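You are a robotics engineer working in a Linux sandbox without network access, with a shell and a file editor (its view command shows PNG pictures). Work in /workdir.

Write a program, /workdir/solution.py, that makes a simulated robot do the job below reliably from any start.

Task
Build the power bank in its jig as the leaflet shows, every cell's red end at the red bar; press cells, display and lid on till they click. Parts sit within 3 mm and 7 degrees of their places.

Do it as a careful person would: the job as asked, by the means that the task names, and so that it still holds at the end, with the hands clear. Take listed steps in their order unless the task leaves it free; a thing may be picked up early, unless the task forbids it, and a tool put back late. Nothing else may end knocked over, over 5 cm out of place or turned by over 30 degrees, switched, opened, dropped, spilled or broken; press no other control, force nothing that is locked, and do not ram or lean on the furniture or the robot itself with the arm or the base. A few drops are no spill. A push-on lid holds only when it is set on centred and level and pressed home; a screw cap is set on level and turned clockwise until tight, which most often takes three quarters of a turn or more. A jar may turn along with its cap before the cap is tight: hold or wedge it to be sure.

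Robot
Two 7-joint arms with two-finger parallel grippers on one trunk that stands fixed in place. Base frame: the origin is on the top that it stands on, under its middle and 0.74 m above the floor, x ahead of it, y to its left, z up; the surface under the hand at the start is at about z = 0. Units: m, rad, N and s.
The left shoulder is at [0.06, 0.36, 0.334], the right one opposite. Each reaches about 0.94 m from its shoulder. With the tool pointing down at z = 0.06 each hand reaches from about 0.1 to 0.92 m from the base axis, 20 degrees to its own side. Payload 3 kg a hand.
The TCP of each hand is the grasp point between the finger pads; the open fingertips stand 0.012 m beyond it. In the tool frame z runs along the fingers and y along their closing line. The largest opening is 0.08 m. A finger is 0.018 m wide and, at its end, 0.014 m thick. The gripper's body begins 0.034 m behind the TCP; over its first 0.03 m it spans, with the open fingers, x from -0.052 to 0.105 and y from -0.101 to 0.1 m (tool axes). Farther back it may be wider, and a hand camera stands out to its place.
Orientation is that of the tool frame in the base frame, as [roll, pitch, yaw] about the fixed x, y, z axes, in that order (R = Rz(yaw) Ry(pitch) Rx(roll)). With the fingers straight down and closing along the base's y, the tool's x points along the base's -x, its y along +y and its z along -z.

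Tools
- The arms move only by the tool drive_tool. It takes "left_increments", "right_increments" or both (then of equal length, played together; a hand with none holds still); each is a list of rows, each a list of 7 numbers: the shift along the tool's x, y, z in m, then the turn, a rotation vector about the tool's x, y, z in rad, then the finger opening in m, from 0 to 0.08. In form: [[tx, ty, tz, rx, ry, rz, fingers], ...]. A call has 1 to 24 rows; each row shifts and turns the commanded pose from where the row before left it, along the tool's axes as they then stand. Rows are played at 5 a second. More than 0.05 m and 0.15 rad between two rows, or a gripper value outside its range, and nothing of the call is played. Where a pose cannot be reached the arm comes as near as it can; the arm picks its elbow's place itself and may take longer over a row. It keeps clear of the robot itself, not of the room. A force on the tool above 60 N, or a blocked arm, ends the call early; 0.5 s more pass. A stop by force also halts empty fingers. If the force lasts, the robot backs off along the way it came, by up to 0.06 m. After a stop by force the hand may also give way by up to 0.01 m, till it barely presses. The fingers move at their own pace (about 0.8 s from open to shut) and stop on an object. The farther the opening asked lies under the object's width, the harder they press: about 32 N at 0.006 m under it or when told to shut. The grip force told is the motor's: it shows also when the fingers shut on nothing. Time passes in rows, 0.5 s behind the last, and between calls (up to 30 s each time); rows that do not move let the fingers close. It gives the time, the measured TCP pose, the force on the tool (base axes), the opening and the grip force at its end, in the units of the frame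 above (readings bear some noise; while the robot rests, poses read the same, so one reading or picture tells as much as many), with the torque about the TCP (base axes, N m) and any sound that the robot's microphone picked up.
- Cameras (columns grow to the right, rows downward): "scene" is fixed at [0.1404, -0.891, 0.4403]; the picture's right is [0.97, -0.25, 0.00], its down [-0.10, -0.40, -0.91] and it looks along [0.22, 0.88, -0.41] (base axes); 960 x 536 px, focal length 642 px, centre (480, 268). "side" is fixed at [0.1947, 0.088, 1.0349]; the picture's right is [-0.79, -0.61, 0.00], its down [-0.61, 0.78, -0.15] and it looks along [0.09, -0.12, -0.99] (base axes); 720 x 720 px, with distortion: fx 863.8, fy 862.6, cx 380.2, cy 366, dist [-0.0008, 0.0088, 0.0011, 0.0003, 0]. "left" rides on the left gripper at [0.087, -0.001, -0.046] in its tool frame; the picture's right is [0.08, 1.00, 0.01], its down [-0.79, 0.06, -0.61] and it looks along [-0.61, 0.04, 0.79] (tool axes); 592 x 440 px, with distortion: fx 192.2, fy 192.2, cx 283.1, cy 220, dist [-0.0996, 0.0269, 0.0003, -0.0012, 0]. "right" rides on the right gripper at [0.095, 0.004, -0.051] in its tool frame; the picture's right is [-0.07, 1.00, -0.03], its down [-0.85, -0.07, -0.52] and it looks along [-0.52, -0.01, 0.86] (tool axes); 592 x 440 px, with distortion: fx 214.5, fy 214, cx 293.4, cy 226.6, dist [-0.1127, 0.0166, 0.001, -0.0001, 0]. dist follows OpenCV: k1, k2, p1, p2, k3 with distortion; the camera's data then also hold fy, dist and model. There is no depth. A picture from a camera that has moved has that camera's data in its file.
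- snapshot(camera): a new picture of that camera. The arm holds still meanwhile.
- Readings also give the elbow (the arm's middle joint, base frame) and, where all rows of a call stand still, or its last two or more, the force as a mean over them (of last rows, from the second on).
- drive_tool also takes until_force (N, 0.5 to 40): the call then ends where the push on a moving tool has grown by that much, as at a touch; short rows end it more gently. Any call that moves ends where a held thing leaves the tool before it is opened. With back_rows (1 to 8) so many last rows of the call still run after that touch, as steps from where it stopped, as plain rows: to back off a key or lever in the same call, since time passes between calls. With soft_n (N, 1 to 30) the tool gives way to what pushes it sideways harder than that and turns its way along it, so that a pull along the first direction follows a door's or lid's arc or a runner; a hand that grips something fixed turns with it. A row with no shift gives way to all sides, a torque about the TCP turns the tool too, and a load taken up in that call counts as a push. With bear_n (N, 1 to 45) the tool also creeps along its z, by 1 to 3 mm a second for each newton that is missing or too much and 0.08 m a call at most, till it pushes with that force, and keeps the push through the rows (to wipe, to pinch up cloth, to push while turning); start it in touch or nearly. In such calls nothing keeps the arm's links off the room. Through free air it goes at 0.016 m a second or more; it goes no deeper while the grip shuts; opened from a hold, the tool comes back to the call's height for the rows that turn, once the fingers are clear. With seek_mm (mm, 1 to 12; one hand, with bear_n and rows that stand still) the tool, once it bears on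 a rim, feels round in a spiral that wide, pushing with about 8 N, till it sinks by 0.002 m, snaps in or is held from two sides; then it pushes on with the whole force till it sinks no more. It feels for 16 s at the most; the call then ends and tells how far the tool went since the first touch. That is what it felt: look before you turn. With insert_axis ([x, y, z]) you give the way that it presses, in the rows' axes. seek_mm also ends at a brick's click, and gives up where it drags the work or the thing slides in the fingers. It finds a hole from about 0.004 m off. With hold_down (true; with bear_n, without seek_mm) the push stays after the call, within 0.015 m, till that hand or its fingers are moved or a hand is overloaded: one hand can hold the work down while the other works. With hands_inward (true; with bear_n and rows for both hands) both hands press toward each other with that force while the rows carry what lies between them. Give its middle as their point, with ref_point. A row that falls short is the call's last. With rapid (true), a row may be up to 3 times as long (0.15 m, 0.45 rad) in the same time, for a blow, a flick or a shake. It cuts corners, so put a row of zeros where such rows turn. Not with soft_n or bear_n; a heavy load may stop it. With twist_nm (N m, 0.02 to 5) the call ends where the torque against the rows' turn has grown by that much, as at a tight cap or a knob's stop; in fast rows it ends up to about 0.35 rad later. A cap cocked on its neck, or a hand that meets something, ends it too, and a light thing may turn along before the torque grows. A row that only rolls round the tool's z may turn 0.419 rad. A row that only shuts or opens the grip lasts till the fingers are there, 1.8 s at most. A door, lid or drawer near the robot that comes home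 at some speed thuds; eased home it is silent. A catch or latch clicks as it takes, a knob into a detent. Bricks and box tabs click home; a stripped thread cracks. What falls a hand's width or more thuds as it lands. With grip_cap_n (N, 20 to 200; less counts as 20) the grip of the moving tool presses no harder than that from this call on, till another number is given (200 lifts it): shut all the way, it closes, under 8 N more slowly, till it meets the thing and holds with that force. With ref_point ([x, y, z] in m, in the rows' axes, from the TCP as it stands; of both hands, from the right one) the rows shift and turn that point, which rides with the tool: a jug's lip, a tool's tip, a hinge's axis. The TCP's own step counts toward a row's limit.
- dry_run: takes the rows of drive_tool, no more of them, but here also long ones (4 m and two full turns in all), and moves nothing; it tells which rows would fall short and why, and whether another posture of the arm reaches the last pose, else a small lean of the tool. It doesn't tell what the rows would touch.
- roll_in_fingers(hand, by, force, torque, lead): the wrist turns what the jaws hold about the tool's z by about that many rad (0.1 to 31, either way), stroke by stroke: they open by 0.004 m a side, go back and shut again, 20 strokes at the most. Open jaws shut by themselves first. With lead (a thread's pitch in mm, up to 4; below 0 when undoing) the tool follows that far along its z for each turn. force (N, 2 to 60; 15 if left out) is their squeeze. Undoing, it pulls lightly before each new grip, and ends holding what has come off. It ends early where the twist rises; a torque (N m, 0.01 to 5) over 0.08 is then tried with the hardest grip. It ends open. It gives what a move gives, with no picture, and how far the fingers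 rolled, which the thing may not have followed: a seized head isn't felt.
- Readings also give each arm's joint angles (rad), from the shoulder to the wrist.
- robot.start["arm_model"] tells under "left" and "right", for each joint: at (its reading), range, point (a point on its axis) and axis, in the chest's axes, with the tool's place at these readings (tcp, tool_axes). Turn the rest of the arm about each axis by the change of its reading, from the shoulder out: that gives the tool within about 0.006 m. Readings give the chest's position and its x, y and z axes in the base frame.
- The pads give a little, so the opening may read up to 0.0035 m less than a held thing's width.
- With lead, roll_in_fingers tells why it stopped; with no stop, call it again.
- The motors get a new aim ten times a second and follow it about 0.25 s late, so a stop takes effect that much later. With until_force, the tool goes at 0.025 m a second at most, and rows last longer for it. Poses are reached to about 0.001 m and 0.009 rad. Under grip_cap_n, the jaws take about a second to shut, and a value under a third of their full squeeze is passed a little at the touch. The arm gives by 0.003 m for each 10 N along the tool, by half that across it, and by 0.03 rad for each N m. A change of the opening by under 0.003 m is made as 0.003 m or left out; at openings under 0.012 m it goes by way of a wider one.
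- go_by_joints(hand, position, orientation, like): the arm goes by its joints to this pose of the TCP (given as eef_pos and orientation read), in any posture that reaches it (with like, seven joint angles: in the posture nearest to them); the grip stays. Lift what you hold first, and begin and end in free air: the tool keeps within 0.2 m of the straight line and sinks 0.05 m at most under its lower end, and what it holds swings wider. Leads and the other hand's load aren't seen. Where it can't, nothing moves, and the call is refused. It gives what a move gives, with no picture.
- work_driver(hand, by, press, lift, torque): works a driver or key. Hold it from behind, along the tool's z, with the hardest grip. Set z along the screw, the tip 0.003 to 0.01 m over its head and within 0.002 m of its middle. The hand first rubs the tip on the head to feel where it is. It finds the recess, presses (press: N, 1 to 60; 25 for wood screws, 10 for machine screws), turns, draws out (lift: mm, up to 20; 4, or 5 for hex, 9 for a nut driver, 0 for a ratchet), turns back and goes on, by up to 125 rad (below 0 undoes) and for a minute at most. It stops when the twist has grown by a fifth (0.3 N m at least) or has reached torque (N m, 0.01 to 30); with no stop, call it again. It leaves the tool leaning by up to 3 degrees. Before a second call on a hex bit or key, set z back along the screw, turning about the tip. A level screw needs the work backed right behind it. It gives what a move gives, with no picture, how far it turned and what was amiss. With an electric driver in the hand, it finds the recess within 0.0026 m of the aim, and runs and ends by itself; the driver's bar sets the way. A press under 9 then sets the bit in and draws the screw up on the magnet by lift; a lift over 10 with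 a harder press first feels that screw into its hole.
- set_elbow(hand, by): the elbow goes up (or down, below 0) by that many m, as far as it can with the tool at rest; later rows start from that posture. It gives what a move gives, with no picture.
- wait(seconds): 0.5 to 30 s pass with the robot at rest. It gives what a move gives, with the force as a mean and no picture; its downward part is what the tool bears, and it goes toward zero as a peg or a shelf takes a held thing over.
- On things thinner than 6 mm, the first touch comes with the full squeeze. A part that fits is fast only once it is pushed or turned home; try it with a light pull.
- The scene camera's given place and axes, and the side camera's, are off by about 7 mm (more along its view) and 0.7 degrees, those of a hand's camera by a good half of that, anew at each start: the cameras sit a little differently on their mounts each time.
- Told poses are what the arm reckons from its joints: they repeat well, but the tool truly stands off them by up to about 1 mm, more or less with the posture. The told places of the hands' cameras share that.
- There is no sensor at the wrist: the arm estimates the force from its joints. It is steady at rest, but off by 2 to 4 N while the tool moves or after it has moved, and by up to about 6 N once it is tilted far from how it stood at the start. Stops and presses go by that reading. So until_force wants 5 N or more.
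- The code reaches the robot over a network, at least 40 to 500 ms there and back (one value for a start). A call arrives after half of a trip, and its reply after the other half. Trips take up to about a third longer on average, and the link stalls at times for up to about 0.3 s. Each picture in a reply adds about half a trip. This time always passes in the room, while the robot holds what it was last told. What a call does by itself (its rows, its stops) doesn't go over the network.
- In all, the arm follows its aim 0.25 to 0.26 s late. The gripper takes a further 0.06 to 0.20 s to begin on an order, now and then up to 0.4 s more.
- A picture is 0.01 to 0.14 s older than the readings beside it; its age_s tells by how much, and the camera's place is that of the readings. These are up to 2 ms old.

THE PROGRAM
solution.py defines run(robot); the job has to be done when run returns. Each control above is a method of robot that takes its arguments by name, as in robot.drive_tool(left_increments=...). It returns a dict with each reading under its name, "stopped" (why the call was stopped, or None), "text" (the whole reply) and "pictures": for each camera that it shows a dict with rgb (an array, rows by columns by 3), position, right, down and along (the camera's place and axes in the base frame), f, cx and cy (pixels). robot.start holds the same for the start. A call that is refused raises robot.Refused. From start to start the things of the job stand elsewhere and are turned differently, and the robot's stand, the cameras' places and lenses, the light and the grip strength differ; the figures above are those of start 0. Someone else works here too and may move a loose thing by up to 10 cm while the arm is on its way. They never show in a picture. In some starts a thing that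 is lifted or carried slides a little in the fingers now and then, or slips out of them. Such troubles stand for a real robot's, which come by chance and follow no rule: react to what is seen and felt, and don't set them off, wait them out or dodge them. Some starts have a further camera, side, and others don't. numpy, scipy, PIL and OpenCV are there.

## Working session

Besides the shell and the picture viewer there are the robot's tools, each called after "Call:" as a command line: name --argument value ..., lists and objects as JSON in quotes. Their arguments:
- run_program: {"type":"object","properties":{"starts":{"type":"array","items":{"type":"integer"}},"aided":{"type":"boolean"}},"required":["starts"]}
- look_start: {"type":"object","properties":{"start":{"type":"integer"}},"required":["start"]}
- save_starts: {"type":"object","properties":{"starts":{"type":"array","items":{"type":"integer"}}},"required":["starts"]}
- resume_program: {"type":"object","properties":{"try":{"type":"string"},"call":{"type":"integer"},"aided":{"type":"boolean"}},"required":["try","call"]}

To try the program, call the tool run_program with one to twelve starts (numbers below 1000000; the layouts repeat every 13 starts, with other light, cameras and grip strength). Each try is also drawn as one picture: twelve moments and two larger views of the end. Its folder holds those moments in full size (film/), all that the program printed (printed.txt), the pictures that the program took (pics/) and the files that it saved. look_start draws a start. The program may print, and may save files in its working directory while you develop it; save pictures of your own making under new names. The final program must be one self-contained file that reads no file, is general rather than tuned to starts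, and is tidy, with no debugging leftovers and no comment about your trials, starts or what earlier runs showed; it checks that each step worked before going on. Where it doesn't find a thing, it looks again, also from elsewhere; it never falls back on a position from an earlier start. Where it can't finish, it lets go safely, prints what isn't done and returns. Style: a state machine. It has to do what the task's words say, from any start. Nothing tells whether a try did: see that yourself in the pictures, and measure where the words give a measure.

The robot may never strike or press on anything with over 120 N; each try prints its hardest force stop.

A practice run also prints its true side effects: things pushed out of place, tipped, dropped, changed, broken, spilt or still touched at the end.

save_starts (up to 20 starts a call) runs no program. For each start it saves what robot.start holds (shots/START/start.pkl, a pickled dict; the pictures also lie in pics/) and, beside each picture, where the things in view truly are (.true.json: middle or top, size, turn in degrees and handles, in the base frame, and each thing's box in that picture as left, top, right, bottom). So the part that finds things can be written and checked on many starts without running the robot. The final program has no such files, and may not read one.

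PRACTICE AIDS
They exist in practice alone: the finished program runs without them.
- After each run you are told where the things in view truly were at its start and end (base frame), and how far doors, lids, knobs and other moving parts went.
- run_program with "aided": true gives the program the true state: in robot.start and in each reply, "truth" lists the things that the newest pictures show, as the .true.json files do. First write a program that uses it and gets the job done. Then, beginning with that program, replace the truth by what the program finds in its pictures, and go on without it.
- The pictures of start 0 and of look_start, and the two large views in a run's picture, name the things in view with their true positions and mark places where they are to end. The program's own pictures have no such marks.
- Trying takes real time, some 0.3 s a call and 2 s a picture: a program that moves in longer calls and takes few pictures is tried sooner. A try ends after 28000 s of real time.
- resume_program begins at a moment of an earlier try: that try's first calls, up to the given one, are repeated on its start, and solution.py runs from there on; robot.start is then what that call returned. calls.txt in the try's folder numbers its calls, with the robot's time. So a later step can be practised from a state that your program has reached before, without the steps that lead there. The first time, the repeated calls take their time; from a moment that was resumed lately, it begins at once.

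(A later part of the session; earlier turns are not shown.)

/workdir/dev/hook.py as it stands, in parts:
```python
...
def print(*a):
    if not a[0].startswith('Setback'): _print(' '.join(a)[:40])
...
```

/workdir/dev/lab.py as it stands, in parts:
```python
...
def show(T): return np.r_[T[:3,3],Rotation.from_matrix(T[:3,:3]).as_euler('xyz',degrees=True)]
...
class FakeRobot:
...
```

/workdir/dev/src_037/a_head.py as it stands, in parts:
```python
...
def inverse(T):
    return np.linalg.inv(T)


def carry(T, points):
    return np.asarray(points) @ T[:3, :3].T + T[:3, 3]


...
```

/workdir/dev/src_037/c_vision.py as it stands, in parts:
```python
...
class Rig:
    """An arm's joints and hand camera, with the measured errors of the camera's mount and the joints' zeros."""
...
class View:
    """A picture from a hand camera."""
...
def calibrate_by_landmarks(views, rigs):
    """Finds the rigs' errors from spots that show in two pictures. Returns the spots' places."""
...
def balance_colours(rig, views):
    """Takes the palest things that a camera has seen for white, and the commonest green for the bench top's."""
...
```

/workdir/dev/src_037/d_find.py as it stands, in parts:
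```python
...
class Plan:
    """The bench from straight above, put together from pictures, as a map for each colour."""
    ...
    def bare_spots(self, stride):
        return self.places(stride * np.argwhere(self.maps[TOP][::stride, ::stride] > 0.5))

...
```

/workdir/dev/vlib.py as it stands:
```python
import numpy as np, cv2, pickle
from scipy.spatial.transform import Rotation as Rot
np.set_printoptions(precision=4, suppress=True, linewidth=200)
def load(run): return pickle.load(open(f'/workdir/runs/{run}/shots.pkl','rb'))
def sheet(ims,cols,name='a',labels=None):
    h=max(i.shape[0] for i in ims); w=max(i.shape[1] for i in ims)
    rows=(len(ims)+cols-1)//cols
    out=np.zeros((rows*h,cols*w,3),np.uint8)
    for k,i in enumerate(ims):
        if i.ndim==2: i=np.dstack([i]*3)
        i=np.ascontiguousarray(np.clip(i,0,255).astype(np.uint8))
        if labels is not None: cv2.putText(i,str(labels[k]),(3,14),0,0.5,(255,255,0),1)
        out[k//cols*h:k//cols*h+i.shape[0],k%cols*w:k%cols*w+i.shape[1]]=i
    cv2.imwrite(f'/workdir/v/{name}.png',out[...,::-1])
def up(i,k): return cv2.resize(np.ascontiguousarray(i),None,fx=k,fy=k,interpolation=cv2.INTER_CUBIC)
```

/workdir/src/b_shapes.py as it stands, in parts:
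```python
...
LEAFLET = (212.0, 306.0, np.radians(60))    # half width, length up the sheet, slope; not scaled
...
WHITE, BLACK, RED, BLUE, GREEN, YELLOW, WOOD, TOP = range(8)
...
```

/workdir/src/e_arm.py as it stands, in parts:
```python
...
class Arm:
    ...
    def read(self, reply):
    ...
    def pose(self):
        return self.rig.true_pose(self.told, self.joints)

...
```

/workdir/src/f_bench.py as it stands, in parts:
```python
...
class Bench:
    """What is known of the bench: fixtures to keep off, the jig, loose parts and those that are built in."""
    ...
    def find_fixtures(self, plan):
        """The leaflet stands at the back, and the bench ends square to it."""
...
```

Call:
run_program --starts '[149,150,151,152,153,154,155,156]'

```text
start 149: the program ran to its end; ended at 1198 s after 773 calls; force stops 0; side effects: none; picture: runs/038_start149/film.png
truly, at the start (base frame, m): power bank shell middle [0.446, -0.065, 0.002], turned -98.0 degrees; red contact bar middle [0.462, 0.195, 0.003], turned -102.0 degrees; black contact bar middle [0.421, 0.203, 0.003], turned -102.0 degrees; power bank board middle [0.354, -0.207, 0.007], turned -97.0 degrees; port plate middle [0.217, -0.204, 0.005], turned -7.0 degrees; cell strap middle [0.273, -0.245, 0.003], turned -97.0 degrees; lamp reflector middle [0.31, -0.155, 0.004], turned 81.0 degrees; power button middle [0.158, -0.399, -0.003], turned -121.0 degrees; round cell middle [0.313, 0.281, 0.004], turned 170.0 degrees; round cell middle [0.349, 0.219, 0.004], turned -102.0 degrees; round cell middle [0.393, 0.047, 0.0], turned -28.0 degrees; round cell middle [0.286, 0.324, 0.003], turned 20.0 degrees; round cell middle [0.172, 0.245, 0.002], turned 84.0 degrees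; round cell middle [0.196, 0.116, 0.0], turned 126.0 degrees; charge display middle [0.13, -0.054, -0.005], turned 85.0 degrees; power bank lid middle [0.375, -0.397, 0.011], turned 71.0 degrees
truly, at the end (base frame, m): power bank shell middle [0.299, -0.037, 0.011], turned -97.0 degrees; red contact bar middle [0.338, -0.017, 0.01], turned -97.0 degrees; black contact bar middle [0.267, -0.008, 0.01], turned -97.0 degrees; power bank board middle [0.291, -0.106, 0.013], turned -97.0 degrees; port plate middle [0.288, -0.131, 0.011], turned -97.0 degrees; cell strap middle [0.303, -0.011, 0.021], turned -96.0 degrees; lamp reflector middle [0.307, -0.12, 0.015], turned 83.0 degrees; power button middle [0.276, -0.093, 0.02], turned 26.0 degrees; round cell middle [0.301, -0.023, 0.01], turned 83.0 degrees; round cell middle [0.307, 0.023, 0.01], turned -97.0 degrees; round cell middle [0.31, 0.047, 0.01], turned -97.0 degrees; round cell middle [0.296, -0.069, 0.01], turned -97.0 degrees; round cell middle [0.298, -0.046, 0.01], turned -96.0 degrees; round cell middle [0.304, 0.0, 0.01], turned 83.0 degrees; charge display middle [0.301, -0.096, 0.015], turned 83.0 degrees; power bank lid middle [0.299, -0.037, 0.026], turned -97.0 degrees

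start 150: the program ran to its end; ended at 1141 s after 901 calls; force stops 0; side effects: none; picture: runs/038_start150/film.png
truly, at the start (base frame, m): power bank shell middle [0.458, -0.008, 0.003], turned -104.0 degrees; red contact bar middle [0.491, 0.195, 0.004], turned -87.0 degrees; black contact bar middle [0.453, 0.194, 0.004], turned -87.0 degrees; power bank board middle [0.357, -0.197, 0.007], turned -84.0 degrees; port plate middle [0.236, -0.223, 0.006], turned 6.0 degrees; cell strap middle [0.294, -0.247, 0.004], turned -84.0 degrees; lamp reflector middle [0.249, -0.028, -0.003], turned 29.0 degrees; power button middle [0.203, -0.103, -0.001], turned 59.0 degrees; round cell middle [0.299, 0.299, 0.001], turned 114.0 degrees; round cell middle [0.386, 0.191, 0.005], turned -87.0 degrees; round cell middle [0.353, 0.11, 0.004], turned -54.0 degrees; round cell middle [0.178, 0.232, 0.001], turned 135.0 degrees; round cell middle [0.291, 0.187, 0.005], turned -87.0 degrees; round cell middle [0.195, 0.055, 0.001], turned -66.0 degrees; charge display middle [0.212, -0.371, -0.003], turned 118.0 degrees; power bank lid middle [0.439, -0.231, 0.016], turned -84.0 degrees
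truly, at the end (base frame, m): power bank shell middle [0.328, -0.022, 0.011], turned -88.0 degrees; red contact bar middle [0.359, 0.002, 0.01], turned -88.0 degrees; black contact bar middle [0.295, -0.001, 0.01], turned -88.0 degrees; power bank board middle [0.33, -0.085, 0.013], turned -88.0 degrees; port plate middle [0.332, -0.108, 0.011], turned -88.0 degrees; cell strap middle [0.327, 0.001, 0.02], turned -87.0 degrees; lamp reflector middle [0.346, -0.094, 0.015], turned 71.0 degrees; power button middle [0.314, -0.075, 0.019], turned 148.0 degrees; round cell middle [0.329, -0.052, 0.01], turned -87.0 degrees; round cell middle [0.325, 0.054, 0.01], turned -88.0 degrees; round cell middle [0.326, 0.033, 0.01], turned -88.0 degrees; round cell middle [0.328, -0.031, 0.01], turned -88.0 degrees; round cell middle [0.327, 0.011, 0.01], turned -88.0 degrees; round cell middle [0.328, -0.01, 0.01], turned -88.0 degrees; charge display middle [0.337, -0.074, 0.015], turned -88.0 degrees; power bank lid middle [0.328, -0.022, 0.025], turned -88.0 degrees
Setback: the red bar isn't where it was
Setback: the display isn't where it was

start 151: the program ran to its end; ended at 1906 s after 1241 calls; force stops 7, the hardest at 265 N; side effects: kp leaflet was pushed out of place; picture: runs/038_start151/film.png
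truly, at the start (base frame, m): power bank shell middle [0.457, -0.075, 0.008], turned -90.0 degrees; red contact bar middle [0.525, 0.123, 0.009], turned -95.0 degrees; black contact bar middle [0.483, 0.127, 0.009], turned -95.0 degrees; power bank board middle [0.383, -0.238, 0.013], turned -95.0 degrees; port plate middle [0.245, -0.24, 0.011], turned -5.0 degrees; cell strap middle [0.303, -0.279, 0.009], turned -95.0 degrees; lamp reflector middle [0.434, -0.415, 0.001], turned -93.0 degrees; power button middle [0.548, -0.295, 0.003], turned -126.0 degrees; round cell middle [0.439, 0.239, 0.008], turned 40.0 degrees; round cell middle [0.409, 0.134, 0.01], turned -95.0 degrees; round cell middle [0.404, 0.079, 0.01], turned -95.0 degrees; round cell middle [0.337, 0.289, 0.005], turned -75.0 degrees; round cell middle [0.123, 0.15, 0.005], turned 18.0 degrees; round cell middle [0.199, 0.08, 0.005], turned -161.0 degrees; power bank lid middle [0.259, -0.411, 0.014], turned -58.0 degrees; leaflet middle [0.643, 0.011, 0.129], turned -94.0 degrees
truly, at the end (base frame, m): power bank shell middle [0.322, -0.07, 0.016], turned -95.0 degrees; red contact bar middle [0.361, -0.048, 0.015], turned -95.0 degrees; black contact bar middle [0.289, -0.043, 0.015], turned -95.0 degrees; power bank board middle [0.317, -0.141, 0.019], turned -94.0 degrees; port plate middle [0.314, -0.165, 0.017], turned -95.0 degrees; cell strap middle [0.324, -0.044, 0.027], turned -95.0 degrees; lamp reflector middle [0.434, -0.415, 0.001], turned -93.0 degrees; power button middle [0.548, -0.295, 0.003], turned -126.0 degrees; round cell middle [0.326, -0.033, 0.016], turned -95.0 degrees; round cell middle [0.328, -0.01, 0.016], turned -95.0 degrees; round cell middle [0.329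, 0.014, 0.016], turned -95.0 degrees; round cell middle [0.324, -0.056, 0.016], turned -95.0 degrees; round cell middle [0.322, -0.08, 0.016], turned -94.0 degrees; round cell middle [0.32, -0.103, 0.016], turned 86.0 degrees; power bank lid middle [0.259, -0.411, 0.014], turned -58.0 degrees; phone battery middle [0.361, 0.505, 0.01], turned -95.0 degrees
Setback: the cell isn't where it was
Setback: the cell isn't where it was
Setback: the left arm was stopped: stopped in row 5 (left hand): the force on the tool passed its limit at 60 N (the readings are from after the stop); the commanded pose is now the measured one
Setback: the left arm was stopped: out of reach
Setback: the left arm was stopped: stopped in row 5 (left hand): the force on the tool passed its limit at 67 N (the readings are from after the stop); the commanded pose is now the measured one
Setback: the left arm was stopped: out of reach
Setback: the left arm was stopped: stopped in row 6 (left hand): the force on the tool passed its limit at 140 N (the readings are from after the stop); the commanded pose is now the measured one
Setback: the left arm was stopped: out of reach
Setback: the left arm was stopped: stopped in row 6 (left hand): the force on the tool passed its limit at 146 N (the readings are from after the stop); the commanded pose is now the measured one
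Setback: the left arm was stopped: stopped in row 2 (left hand): the force on the tool passed its limit at 166 N (the readings are from after the stop); the commanded pose is now the measured one
Setback: the left arm was stopped: stopped in row 2 (left hand): the force on the tool passed its limit at 265 N (the readings are from after the stop); the commanded pose is now the measured one
Setback: the display has something beside it that the fingers met
Setback: the left arm was stopped: stopped in row 24 (left hand): the force on the tool passed its limit at 69 N (the readings are from after the stop); the commanded pose is now the measured one
Setback: no display is in sight
Setback: no display is in sight
Setback: the display lies where no hand gets at it
Setback: the display lies where no hand gets at it
Setback: the display lies where no hand gets at it
Setback: the display lies where no hand gets at it
Setback: the display lies where no hand gets at it
Not done: display, reflector, button, lid

start 152: the program ran to its end; ended at 1211 s after 824 calls; force stops 0; side effects: none; picture: runs/038_start152/film.png
truly, at the start (base frame, m): power bank shell middle [0.156, 0.014, 0.008], turned 102.0 degrees; red contact bar middle [0.447, 0.232, 0.009], turned -86.0 degrees; black contact bar middle [0.408, 0.229, 0.009], turned -86.0 degrees; power bank board middle [0.374, -0.151, 0.013], turned -86.0 degrees; port plate middle [0.249, -0.173, 0.011], turned 4.0 degrees; cell strap middle [0.308, -0.2, 0.009], turned -86.0 degrees; lamp reflector middle [0.4, -0.338, 0.002], turned -111.0 degrees; power button middle [0.392, 0.076, 0.004], turned 106.0 degrees; round cell middle [0.389, 0.372, 0.006], turned -42.0 degrees; round cell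 middle [0.34, 0.224, 0.01], turned -86.0 degrees; round cell middle [0.333, 0.152, 0.01], turned 96.0 degrees; round cell middle [0.278, 0.373, 0.006], turned -43.0 degrees; round cell middle [0.143, 0.2, 0.006], turned -167.0 degrees; round cell middle [0.247, 0.166, 0.01], turned -86.0 degrees; charge display middle [0.181, -0.285, 0.002], turned 130.0 degrees; power bank lid middle [0.46, -0.284, 0.017], turned 10.0 degrees
truly, at the end (base frame, m): power bank shell middle [0.289, 0.009, 0.016], turned -86.0 degrees; red contact bar middle [0.32, 0.034, 0.015], turned -86.0 degrees; black contact bar middle [0.254, 0.03, 0.015], turned -86.0 degrees; power bank board middle [0.294, -0.055, 0.019], turned -85.0 degrees; port plate middle [0.295, -0.078, 0.017], turned -86.0 degrees; cell strap middle [0.287, 0.033, 0.026], turned -85.0 degrees; lamp reflector middle [0.31, -0.064, 0.02], turned -84.0 degrees; power button middle [0.277, -0.046, 0.025], turned 155.0 degrees; round cell middle [0.286, 0.044, 0.016], turned -86.0 degrees; round cell middle [0.283, 0.087, 0.016], turned -86.0 degrees; round cell middle [0.289, 0.001, 0.016], turned -86.0 degrees; round cell middle [0.288, 0.022, 0.016], turned -85.0 degrees; round cell middle [0.291, -0.021, 0.016], turned -85.0 degrees; round cell middle [0.284, 0.065, 0.016], turned -86.0 degrees; charge display middle [0.3, -0.044, 0.02], turned -85.0 degrees; power bank lid middle [0.289, 0.009, 0.031], turned -86.0 degrees
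Setback: the cell isn't where it was

start 153: the program ran to its end; ended at 1046 s after 836 calls; force stops 0; side effects: none; picture: runs/038_start153/film.png
truly, at the start (base frame, m): power bank shell middle [0.381, -0.033, 0.004], turned -98.0 degrees; red contact bar middle [0.409, 0.242, 0.005], turned -85.0 degrees; black contact bar middle [0.367, 0.239, 0.005], turned -85.0 degrees; power bank board middle [0.309, -0.19, 0.009], turned -95.0 degrees; port plate middle [0.172, -0.191, 0.007], turned -5.0 degrees; cell strap middle [0.228, -0.224, 0.005], turned -93.0 degrees; lamp reflector middle [0.12, -0.1, -0.002], turned -158.0 degrees; power button middle [0.114, -0.175, -0.001], turned 12.0 degrees; round cell middle [0.289, 0.288, 0.006], turned -85.0 degrees; round cell middle [0.294, 0.234, 0.006], turned -85.0 degrees; round cell middle [0.298, 0.179, 0.006], turned -85.0 degrees; round cell middle [0.213, 0.375, 0.002], turned 127.0 degrees; round cell middle [0.074, 0.198, 0.002], turned -133.0 degrees; round cell middle [0.177, 0.079, 0.002], turned 176.0 degrees; charge display middle [0.486, -0.3, -0.002], turned -82.0 degrees; power bank lid middle [0.3, -0.365, 0.01], turned -25.0 degrees
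truly, at the end (base frame, m): power bank shell middle [0.258, -0.01, 0.013], turned -95.0 degrees; red contact bar middle [0.296, 0.012, 0.012], turned -95.0 degrees; black contact bar middle [0.225, 0.018, 0.012], turned -95.0 degrees; power bank board middle [0.253, -0.079, 0.015], turned -93.0 degrees; port plate middle [0.25, -0.104, 0.014], turned -95.0 degrees; cell strap middle [0.261, 0.016, 0.023], turned -95.0 degrees; lamp reflector middle [0.27, -0.091, 0.017], turned -39.0 degrees; power button middle [0.237, -0.066, 0.022], turned 151.0 degrees; round cell middle [0.259, 0.004, 0.012], turned -95.0 degrees; round cell middle [0.262, 0.027, 0.012], turned -95.0 degrees; round cell middle [0.264, 0.051, 0.012], turned -95.0 degrees; round cell middle [0.255, -0.042, 0.012], turned -95.0 degrees; round cell middle [0.257, -0.019, 0.012], turned -96.0 degrees; round cell middle [0.266, 0.074, 0.012], turned 85.0 degrees; charge display middle [0.262, -0.068, 0.017], turned -93.0 degrees; power bank lid middle [0.258, -0.01, 0.029], turned -95.0 degrees

start 154: the program ran to its end; ended at 957 s after 809 calls; force stops 0; side effects: none; picture: runs/038_start154/film.png
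truly, at the start (base frame, m): power bank shell middle [0.397, 0.016, 0.005], turned -94.0 degrees; red contact bar middle [0.463, 0.221, 0.006], turned -88.0 degrees; black contact bar middle [0.424, 0.22, 0.006], turned -88.0 degrees; power bank board middle [0.371, -0.157, 0.01], turned -88.0 degrees; port plate middle [0.244, -0.174, 0.008], turned 2.0 degrees; cell strap middle [0.302, -0.204, 0.006], turned -88.0 degrees; lamp reflector middle [0.163, 0.02, -0.001], turned 74.0 degrees; power button middle [0.323, -0.316, 0.001], turned -66.0 degrees; round cell middle [0.449, 0.36, 0.003], turned -162.0 degrees; round cell middle [0.355, 0.219, 0.007], turned -88.0 degrees; round cell middle [0.356, 0.168, 0.007], turned -88.0 degrees; round cell middle [0.29, 0.291, 0.007], turned 5.0 degrees; round cell middle [0.112, 0.11, 0.003], turned -16.0 degrees; round cell middle [0.258, 0.165, 0.007], turned -88.0 degrees; charge display middle [0.362, -0.353, -0.001], turned -120.0 degrees; power bank lid middle [0.453, -0.199, 0.019], turned -88.0 degrees
truly, at the end (base frame, m): power bank shell middle [0.293, 0.007, 0.013], turned -88.0 degrees; red contact bar middle [0.326, 0.03, 0.012], turned -88.0 degrees; black contact bar middle [0.259, 0.03, 0.012], turned -88.0 degrees; power bank board middle [0.296, -0.059, 0.016], turned -90.0 degrees; port plate middle [0.296, -0.082, 0.014], turned -88.0 degrees; cell strap middle [0.293, 0.031, 0.023], turned -88.0 degrees; lamp reflector middle [0.312, -0.069, 0.017], turned 165.0 degrees; power button middle [0.28, -0.048, 0.022], turned 40.0 degrees; round cell middle [0.292, 0.042, 0.013], turned -89.0 degrees; round cell middle [0.292, 0.063, 0.013], turned -89.0 degrees; round cell middle [0.291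, 0.085, 0.013], turned -88.0 degrees; round cell middle [0.294, -0.002, 0.013], turned -88.0 degrees; round cell middle [0.294, -0.024, 0.013], turned -88.0 degrees; round cell middle [0.293, 0.02, 0.013], turned -88.0 degrees; charge display middle [0.304, -0.048, 0.017], turned -90.0 degrees; power bank lid middle [0.293, 0.007, 0.028], turned -88.0 degrees
Setback: the left arm was stopped: stopped in row 5 (left hand): the held thing left the tool; the commanded pose is now the measured one
Setback: the left arm was stopped: stopped in row 5 (left hand): the held thing left the tool; the commanded pose is now the measured one

start 155: the program ran to its end; ended at 1128 s after 775 calls; force stops 0; side effects: none; picture: runs/038_start155/film.png
truly, at the start (base frame, m): power bank shell middle [0.424, -0.042, 0.009], turned -93.0 degrees; red contact bar middle [0.398, 0.198, 0.01], turned -81.0 degrees; black contact bar middle [0.359, 0.192, 0.01], turned -81.0 degrees; power bank board middle [0.391, -0.264, 0.014], turned -82.0 degrees; port plate middle [0.267, -0.294, 0.012], turned 8.0 degrees; cell strap middle [0.328, -0.317, 0.01], turned -82.0 degrees; lamp reflector middle [0.353, -0.44, 0.003], turned 93.0 degrees; power button middle [0.171, -0.243, 0.005], turned -107.0 degrees; round cell middle [0.284, 0.233, 0.011], turned -81.0 degrees; round cell middle [0.291, 0.182, 0.011], turned -81.0 degrees; round cell middle [0.234, 0.121, 0.011], turned 91.0 degrees; round cell middle [0.187, 0.218, 0.011], turned -81.0 degrees; round cell middle [0.088, 0.103, 0.007], turned 49.0 degrees; round cell middle [0.18, -0.154, 0.007], turned 156.0 degrees; charge display middle [0.335, -0.242, 0.007], turned 34.0 degrees; power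 bank lid middle [0.521, -0.372, 0.015], turned 7.0 degrees
truly, at the end (base frame, m): power bank shell middle [0.3, -0.081, 0.017], turned -84.0 degrees; red contact bar middle [0.331, -0.055, 0.016], turned -84.0 degrees; black contact bar middle [0.264, -0.062, 0.016], turned -84.0 degrees; power bank board middle [0.307, -0.146, 0.019], turned -85.0 degrees; port plate middle [0.309, -0.169, 0.018], turned -84.0 degrees; cell strap middle [0.298, -0.057, 0.027], turned -84.0 degrees; lamp reflector middle [0.323, -0.155, 0.021], turned -166.0 degrees; power button middle [0.29, -0.137, 0.026], turned -40.0 degrees; round cell middle [0.294, -0.025, 0.017], turned -84.0 degrees; round cell middle [0.292, -0.004, 0.017], turned -84.0 degrees; round cell middle [0.303, -0.112, 0.017], turned -84.0 degrees; round cell middle [0.298, -0.068, 0.017], turned -84.0 degrees; round cell middle [0.3, -0.09, 0.017], turned 96.0 degrees; round cell middle [0.296, -0.047, 0.016], turned -83.0 degrees; charge display middle [0.313, -0.135, 0.021], turned 96.0 degrees; power bank lid middle [0.3, -0.081, 0.032], turned -84.0 degrees

start 156: the program ran to its end; ended at 1151 s after 879 calls; force stops 0; side effects: none; picture: runs/038_start156/film.png
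truly, at the start (base frame, m): power bank shell middle [0.453, -0.061, 0.011], turned -91.0 degrees; red contact bar middle [0.451, 0.163, 0.012], turned -84.0 degrees; black contact bar middle [0.412, 0.158, 0.012], turned -84.0 degrees; power bank board middle [0.391, -0.222, 0.016], turned -84.0 degrees; port plate middle [0.264, -0.249, 0.014], turned 6.0 degrees; cell strap middle [0.325, -0.274, 0.012], turned -84.0 degrees; lamp reflector middle [0.248, -0.212, 0.009], turned 105.0 degrees; power button middle [0.35, -0.374, 0.007], turned 166.0 degrees; round cell middle [0.392, 0.309, 0.009], turned -90.0 degrees; round cell middle [0.343, 0.151, 0.013], turned -84.0 degrees; round cell middle [0.402, 0.038, 0.009], turned 116.0 degrees; round cell middle [0.232, 0.288, 0.009], turned 134.0 degrees; round cell middle [0.245, 0.14, 0.013], turned -84.0 degrees; round cell middle [0.209, 0.057, 0.013], turned 17.0 degrees; charge display middle [0.344, -0.456, 0.005], turned 12.0 degrees; power bank lid middle [0.282, -0.073, 0.022], turned -166.0 degrees
truly, at the end (base frame, m): power bank shell middle [0.299, -0.066, 0.019], turned -84.0 degrees; red contact bar middle [0.329, -0.039, 0.018], turned -84.0 degrees; black contact bar middle [0.262, -0.046, 0.018], turned -84.0 degrees; power bank board middle [0.306, -0.132, 0.022], turned -84.0 degrees; port plate middle [0.309, -0.155, 0.02], turned -84.0 degrees; cell strap middle [0.296, -0.041, 0.029], turned -83.0 degrees; lamp reflector middle [0.324, -0.14, 0.023], turned -109.0 degrees; power button middle [0.29, -0.122, 0.028], turned 160.0 degrees; round cell middle [0.292, -0.009, 0.019], turned -84.0 degrees; round cell middle [0.29, 0.013, 0.019], turned -84.0 degrees; round cell middle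 [0.3, -0.075, 0.019], turned -83.0 degrees; round cell middle [0.302, -0.096, 0.019], turned -84.0 degrees; round cell middle [0.297, -0.053, 0.019], turned -84.0 degrees; round cell middle [0.295, -0.031, 0.019], turned -84.0 degrees; charge display middle [0.313, -0.12, 0.023], turned 96.0 degrees; power bank lid middle [0.299, -0.066, 0.034], turned -84.0 degrees
Setback: the button isn't where it was
Setback: the button is the other way up
```

View /workdir/runs/038_start151/film.png

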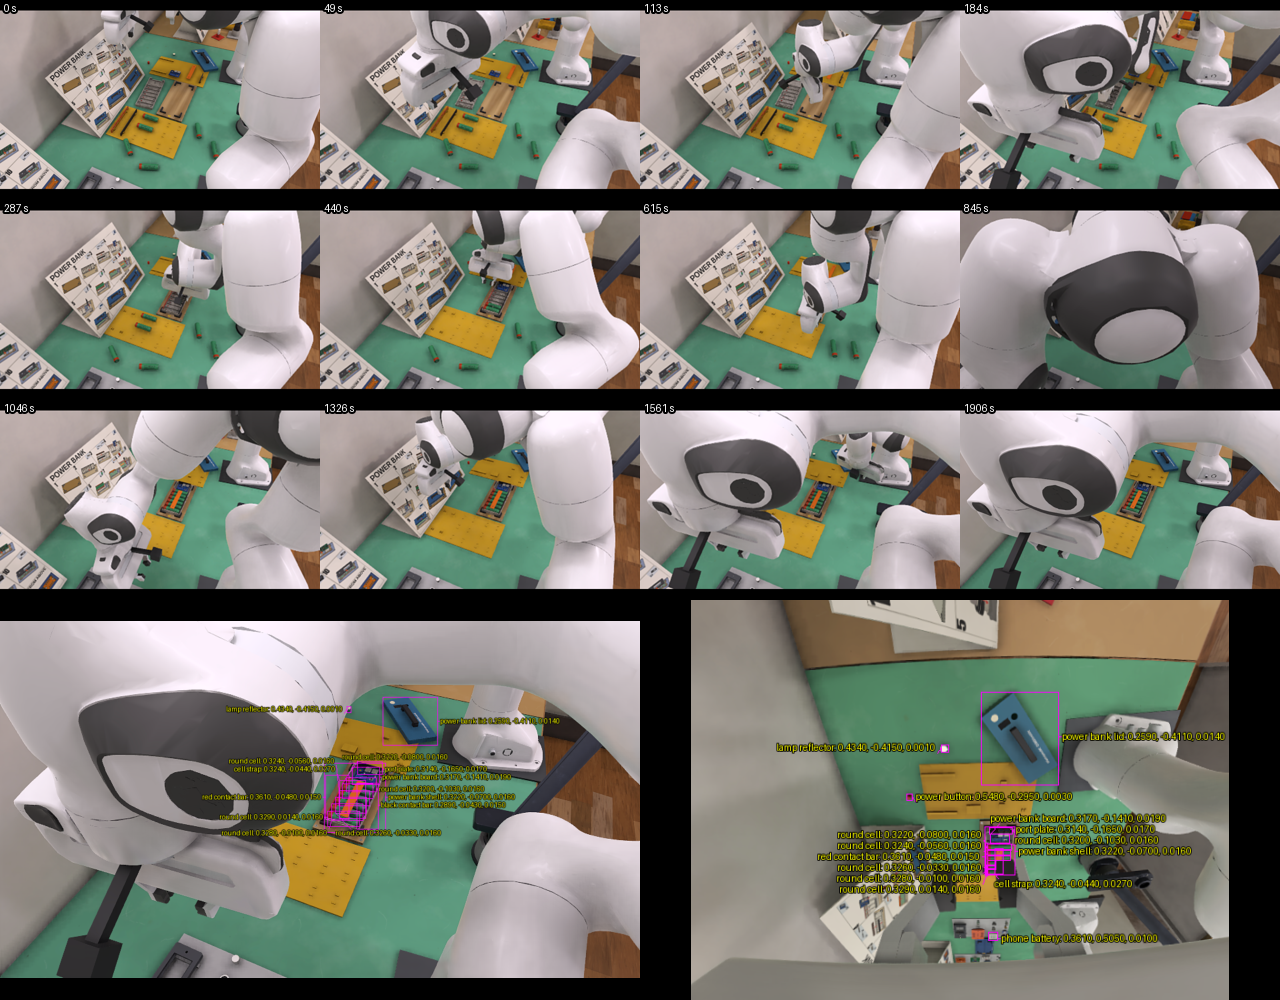

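```bash
cd /workdir; grep -n -i "stop\|force" runs/038_start151/calls.txt | head -20; ls runs/038_start151 runs/038_start151/film; ls runs/038_start151/pics | grep -c png; cat runs/038_start151/pics/$(ls runs/038_start151/pics | grep left.json | sed -n 5p)
```

```text
runs/038_start151:
calls.txt
film
film.png
pics
printed.txt
solution.py

runs/038_start151/film:
00_0s.png
01_49s.png
02_113s.png
03_184s.png
04_287s.png
05_440s.png
06_615s.png
07_845s.png
08_1046s.png
09_1326s.png
10_1561s.png
11_1906s.png
285
{"position": [0.2202, 0.0198, 0.2605], "right": [0.8157, 0.5772, 0.0367], "down": [0.5622, -0.8063, 0.184], "along": [0.1357, -0.1295, -0.9822], "f": 190.3, "cx": 299.2, "cy": 213.4, "fy": 190.1, "dist": [-0.1127, 0.0251, -0.0013, 0.0002, 0], "model": "radial", "age_s": 0.043}
```

```bash
cd /workdir; python - <<'E'
import json,glob,numpy as np
fs=sorted(glob.glob('runs/038_start151/pics/*_[lr]*.json'),key=lambda f:int(f.split('/')[-1].split('_')[0]))
out=[]
for f in fs:
    n=int(f.split('/')[-1].split('_')[0]); d=json.load(open(f))
    if n>560: out.append(f"{n}{f.split('_')[-1][0]}:"+','.join(str(int(1000*x)) for x in d['position']))
print(' '.join(out))
E
```

```text
563l:406,307,140 566l:326,351,105 570l:326,356,91 574l:337,33,110 592l:253,-56,141 595l:393,-69,141 602r:268,16,190 611r:249,54,190 614r:204,175,83 619r:203,176,68 623r:313,-165,110 641r:251,-69,140 644r:391,-81,140 650r:270,37,140 653r:176,232,141 656r:279,194,81 660r:280,194,66 664r:312,-188,109 692r:339,-153,140 695r:298,-19,141 701l:360,-246,141 705l:249,-195,140 709l:319,-167,77 714l:319,-167,66 718l:340,67,101 727l:393,-62,140 730l:253,-50,140 734l:457,496,140 742l:578,463,140 769l:456,496,139 777l:578,462,140 804l:456,494,139 812l:577,463,140 838l:457,495,139 857l:578,463,141 861l:446,459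,148 865l:503,393,55 879r:343,-385,219 883r:342,-225,219 887r:341,-65,219 890r:191,-36,220 893r:171,-146,220 896r:272,-266,219 899r:281,-255,219 904l:343,355,220 907l:343,194,221 910l:343,35,221 913l:193,5,222 916l:173,116,221 919l:273,235,221 922l:273,365,221 926l:550,400,122 929l:495,456,122 932l:439,400,122 935l:495,346,122 939l:570,138,119 942l:551,212,119 947l:433,107,119 950l:551,102,168 953l:539,360,105 956l:484,415,107 959l:428,360,107 962l:484,306,106 970r:343,-355,219 973r:342,-195,219 976r:341,-35,219 979r:191,-6,219 982r:171,-116,220 985r:272,-236,219 988r:277,-286,219 993l:343,385,221 996l:343,224,221 999l:343,64,221 1002l:193,35,221 1005l:173,145,221 1008l:273,265,221 1011l:273,395,221 1015l:544,360,106 1018l:489,415,106 1021l:435,360,107 1024l:489,305,106 1028l:581,191,168 1031l:559,268,117 1035l:448,155,119 1038l:439,85,168 1046r:360,-302,218 1049r:368,-180,218 1052r:366,-19,219 1055r:217,9,219 1058r:198,-101,219 1061r:298,-220,219 1064r:298,-311,219 1069l:368,399,220 1072l:369,239,220 1075l:369,79,221 1078l:219,50,221 1081l:199,160,221 1084l:300,280,221 1087l:299,409,221 1091l:635,420,121 1094l:580,476,121 1097l:525,421,121 1100l:556,334,121 1105r:103,-251,114 1108r:131,-138,234 1111r:135,-140,234 1114r:111,-230,114 1122r:143,-218,195 1125r:22,-209,315 1128r:-51,-284,315 1131r:108,-247,315 1134r:134,-241,113 1137r:161,-125,233 1140r:163,-124,233 1143r:140,-216,163 1149r:142,-218,195 1152r:21,-209,315 1155r:-53,-284,316 1158r:107,-248,315 1161r:135,-241,111 1164r:161,-124,231 1167r:163,-125,231 1170r:139,-216,161 1175r:175,-203,195 1178r:90,-172,195 1181r:89,-180,194 1184r:183,-165,245 1188r:134,-237,115 1191r:161,-122,235 1194r:165,-122,235 1197r:140,-213,165 1202r:142,-218,195 1205r:21,-209,315 1208r:-53,-284,315 1211r:107,-248,315 1214r:205,-151,233 1218r:77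,-216,113 1221r:79,-215,113 1224r:156,-210,113 1228r:360,-302,219 1231r:367,-179,219 1234r:367,-20,219 1237r:217,9,219 1240r:197,-101,219 1243r:298,-220,219 1246r:298,-310,219 1251l:369,400,220 1254l:369,239,221 1257l:369,80,221 1260l:219,50,221 1263l:198,160,221 1266l:299,280,220 1269l:299,410,221 1272l:621,473,127 1275l:566,528,127 1278l:511,473,127 1281l:567,418,128 1294r:104,-248,113 1297r:133,-136,232 1300r:138,-137,232 1303r:113,-226,112
```

```bash
cd /workdir/dev; cat >> lab.py <<'E'
def picviews(run,like='037_start138',count=30):
    """survey views of a final-build run (joints borrowed from a dev run)"""
    import json
    d=glob.glob(f'/workdir/runs/{like}*')[0]; R=pickle.load(open(d+'/rigs.pkl','rb')); rigs={h:Rig(*R[h]) for h in R}; S=[]
    with open(d+'/views.pkl','rb') as f:
        for _ in range(42): S.append(pickle.load(f))
    fs=sorted(glob.glob(glob.glob(f'/workdir/runs/{run}*')[0]+'/pics/*_[lr]*.json'),key=lambda f:int(f.split('/')[-1].split('_')[0]))[2:]
    V=[]
    for k,f in enumerate(fs[:count]):
        p=json.load(open(f)); p['rgb']=cv2.imread(f[:-4]+'png')[...,::-1].copy(); h=f.split('_')[-1][:-5]; s=S[k] if k<42 and S[k]['hand']==h else next(s for s in S if s['hand']==h)
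        rigs[h].camera=s['rig'][1]; v=View(p,rigs[h],s['q'],80); v.raw=p['rgb']; v.n=int(f.split('/')[-1].split('_')[0]); V.append(v)
    for r in rigs.values(): balance_colours(r,V[:30])
    calibrate_by_landmarks(V[:30],list(rigs.values()))
    return V,rigs
E
cat > t102.py <<'E'
exec(open('lab.py').read())
V,rigs=picviews('038_start151'); arms=[Arm(FakeRobot(8),n) for n in('right','left')]; b=Bench(arms)
plan=Plan(V,6); b.find_fixtures(plan); print([(t.kind,show(t.pose)) for t in b.fixtures[3:]])
leaflet=b.fixtures[3]; row = leaflet.pose @ pose(turn=-LEAFLET[2] * X)
along = carry(inverse(row), plan.bare_spots(1))[:, 0]; print(np.histogram(along, np.arange(300, 900, 5))[0]); print([r.balance for r in rigs.values()])
sheet([255*plan.maps[TOP][::-1,::-1],np.hstack([cv2.resize(V[i].raw,(437,325)) for i in (0,6)]),np.hstack([cv2.resize(V[i].raw,(437,325)) for i in (15,21)])],2)
E
python t102.py; grep scale ../runs/037_start138/log.txt
```

```text
[('leaflet', array([546.33,  18.77,   0.52,  60.  ,  -0.  , -94.37])), ('neighbours', array([ 517.78, -355.14,    0.52,   -0.  ,   -0.  ,  -94.37]))]
[716 710 590 450 445 456 459 455 450 457 458 453 449 396 256 135 115 101  89  84 284 531 522 520 522 519 512 487 488 506 518 513 509 510 506 508 508 506 509 576 669 713 775 801 829 834 844 866 891
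 910 931 927 927 926 929 928 929 927 928 927 877 267   0   0   0   0   0   0   0   0   0   0   0   0   0   0   0   0   0   0   0   0   0   0   0   0   0   0   0   0   0   0   0   0   0   0   0   0
   0   0   0   0   0   0   0   0   0   0   0   0   0   0   0   0   0   0   0   0   0]
[array([1.02, 1.09, 1.15], dtype=float32), array([1.01, 1.05, 1.05], dtype=float32)]
  scale 1.0616 level -4.46 missing ['display'] [('leaflet', array([546.,  19.])), ('neighbours', array([ 500., -589.]))] [322.27 -69.91   4.03  -0.     0.   -94.92]
```

View /workdir/v/a.png

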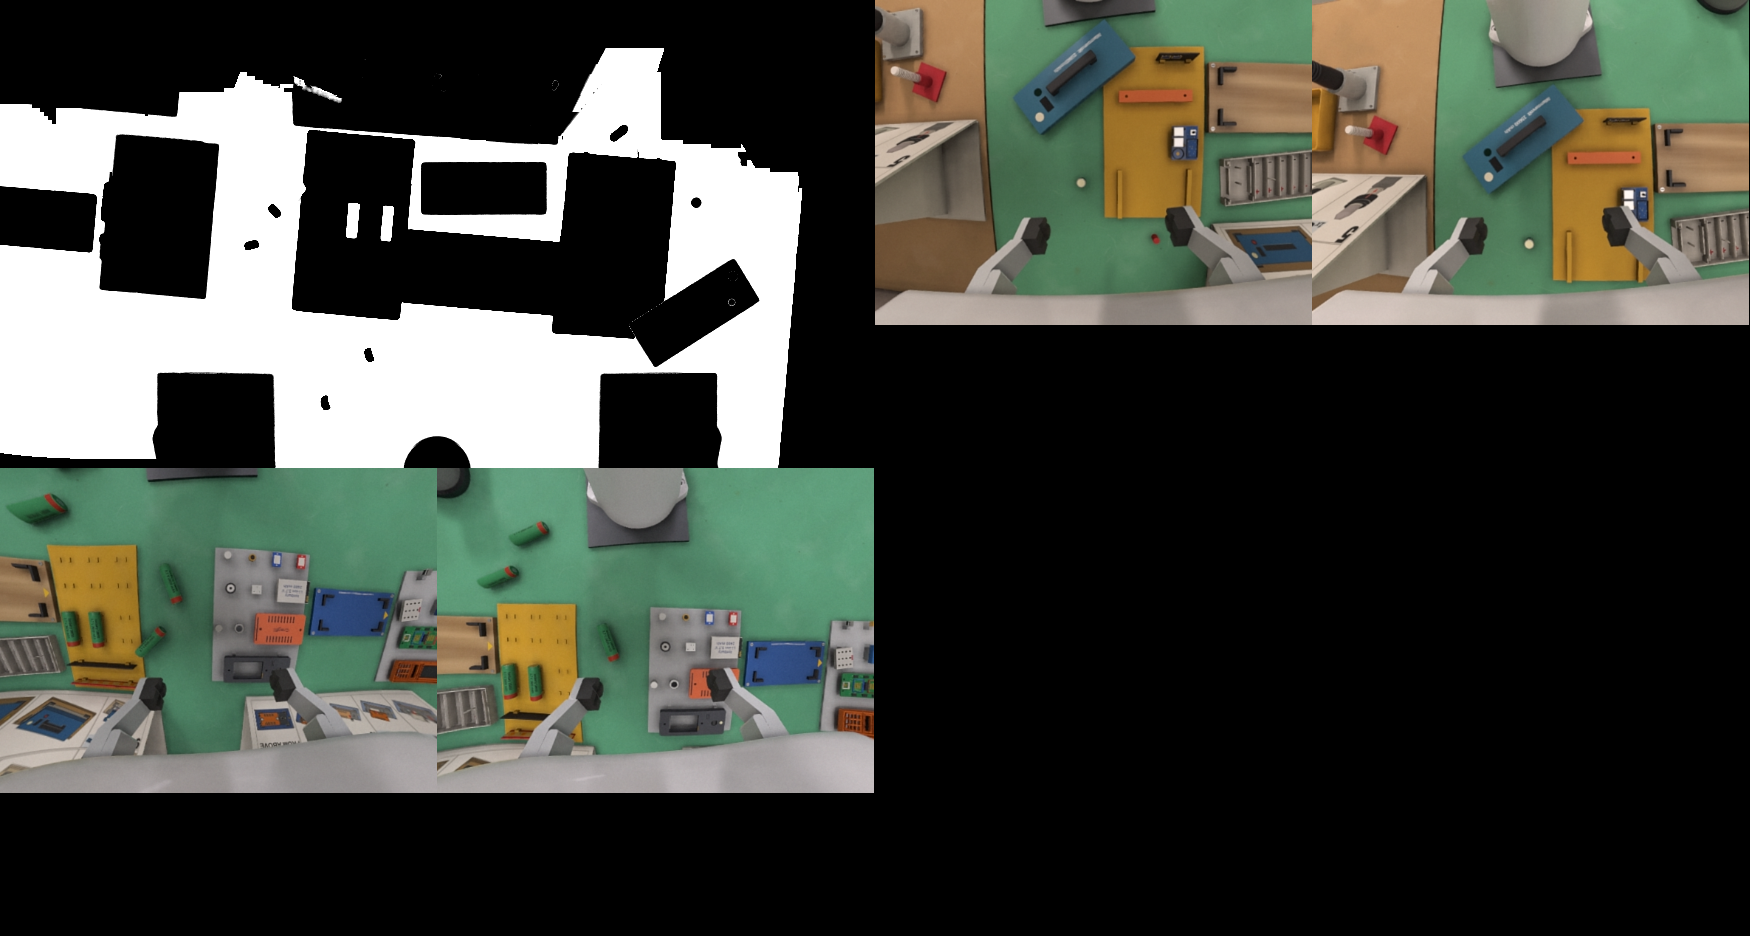

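```bash
cd /workdir/dev; python -c "
from vlib import *
fs=['/workdir/runs/038_start151/pics/%s.png'%n for n in ('734_left','865_left','1105_right','1114_right','1218_right','1224_right')]
sheet([cv2.imread(f)[...,::-1] for f in fs],3,labels=[f[-14:] for f in fs])
"; python - <<'E'
import glob,re,numpy as np,collections
R=collections.defaultdict(list)
for f in sorted(glob.glob('/workdir/runs/0*/log.txt')):
    l=next((l for l in open(f,errors='ignore') if l.startswith('  scale') and 'neighbours' in l),None)
    if not l: continue
    a=[np.array(x.replace(',',' ').split(),float) for x in re.findall(r'\[([-\d., ]+)\]',l)]
    if len(a)!=3: continue
    leaf,nb,jig=a; u=(nb-leaf)/np.linalg.norm(nb-leaf); R[int(f.split('start')[1].split('/')[0])%13].append((round((nb-jig[:2])@u),round((nb-leaf)@u),round(np.cross(u,leaf-jig[:2]).item())))
for k in sorted(R): r=np.array(R[k]); print(k,len(r),r.min(0),r.max(0))
E
```

```text
0 10 [503 490 218] [509 520 218]
1 12 [496 490 219] [501 495 220]
2 10 [507 500 207] [508 500 209]
3 10 [501 484 219] [507 520 219]
4 10 [501 425 227] [508 455 229]
5 8 [502 495 208] [508 500 209]
6 10 [500 495 207] [503 506 209]
7 10 [503 495 212] [509 500 213]
8 10 [504 610 216] [505 611 217]
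9 10 [505 470 216] [509 491 218]
10 9 [502 500 207] [505 505 210]
11 9 [505 539 220] [506 540 222]
12 7 [504 465 222] [510 471 223]<stdin>:8: DeprecationWarning: Arrays of 2-dimensional vectors are deprecated. Use arrays of 3-dimensional vectors instead. (deprecated in NumPy 2.0)
```

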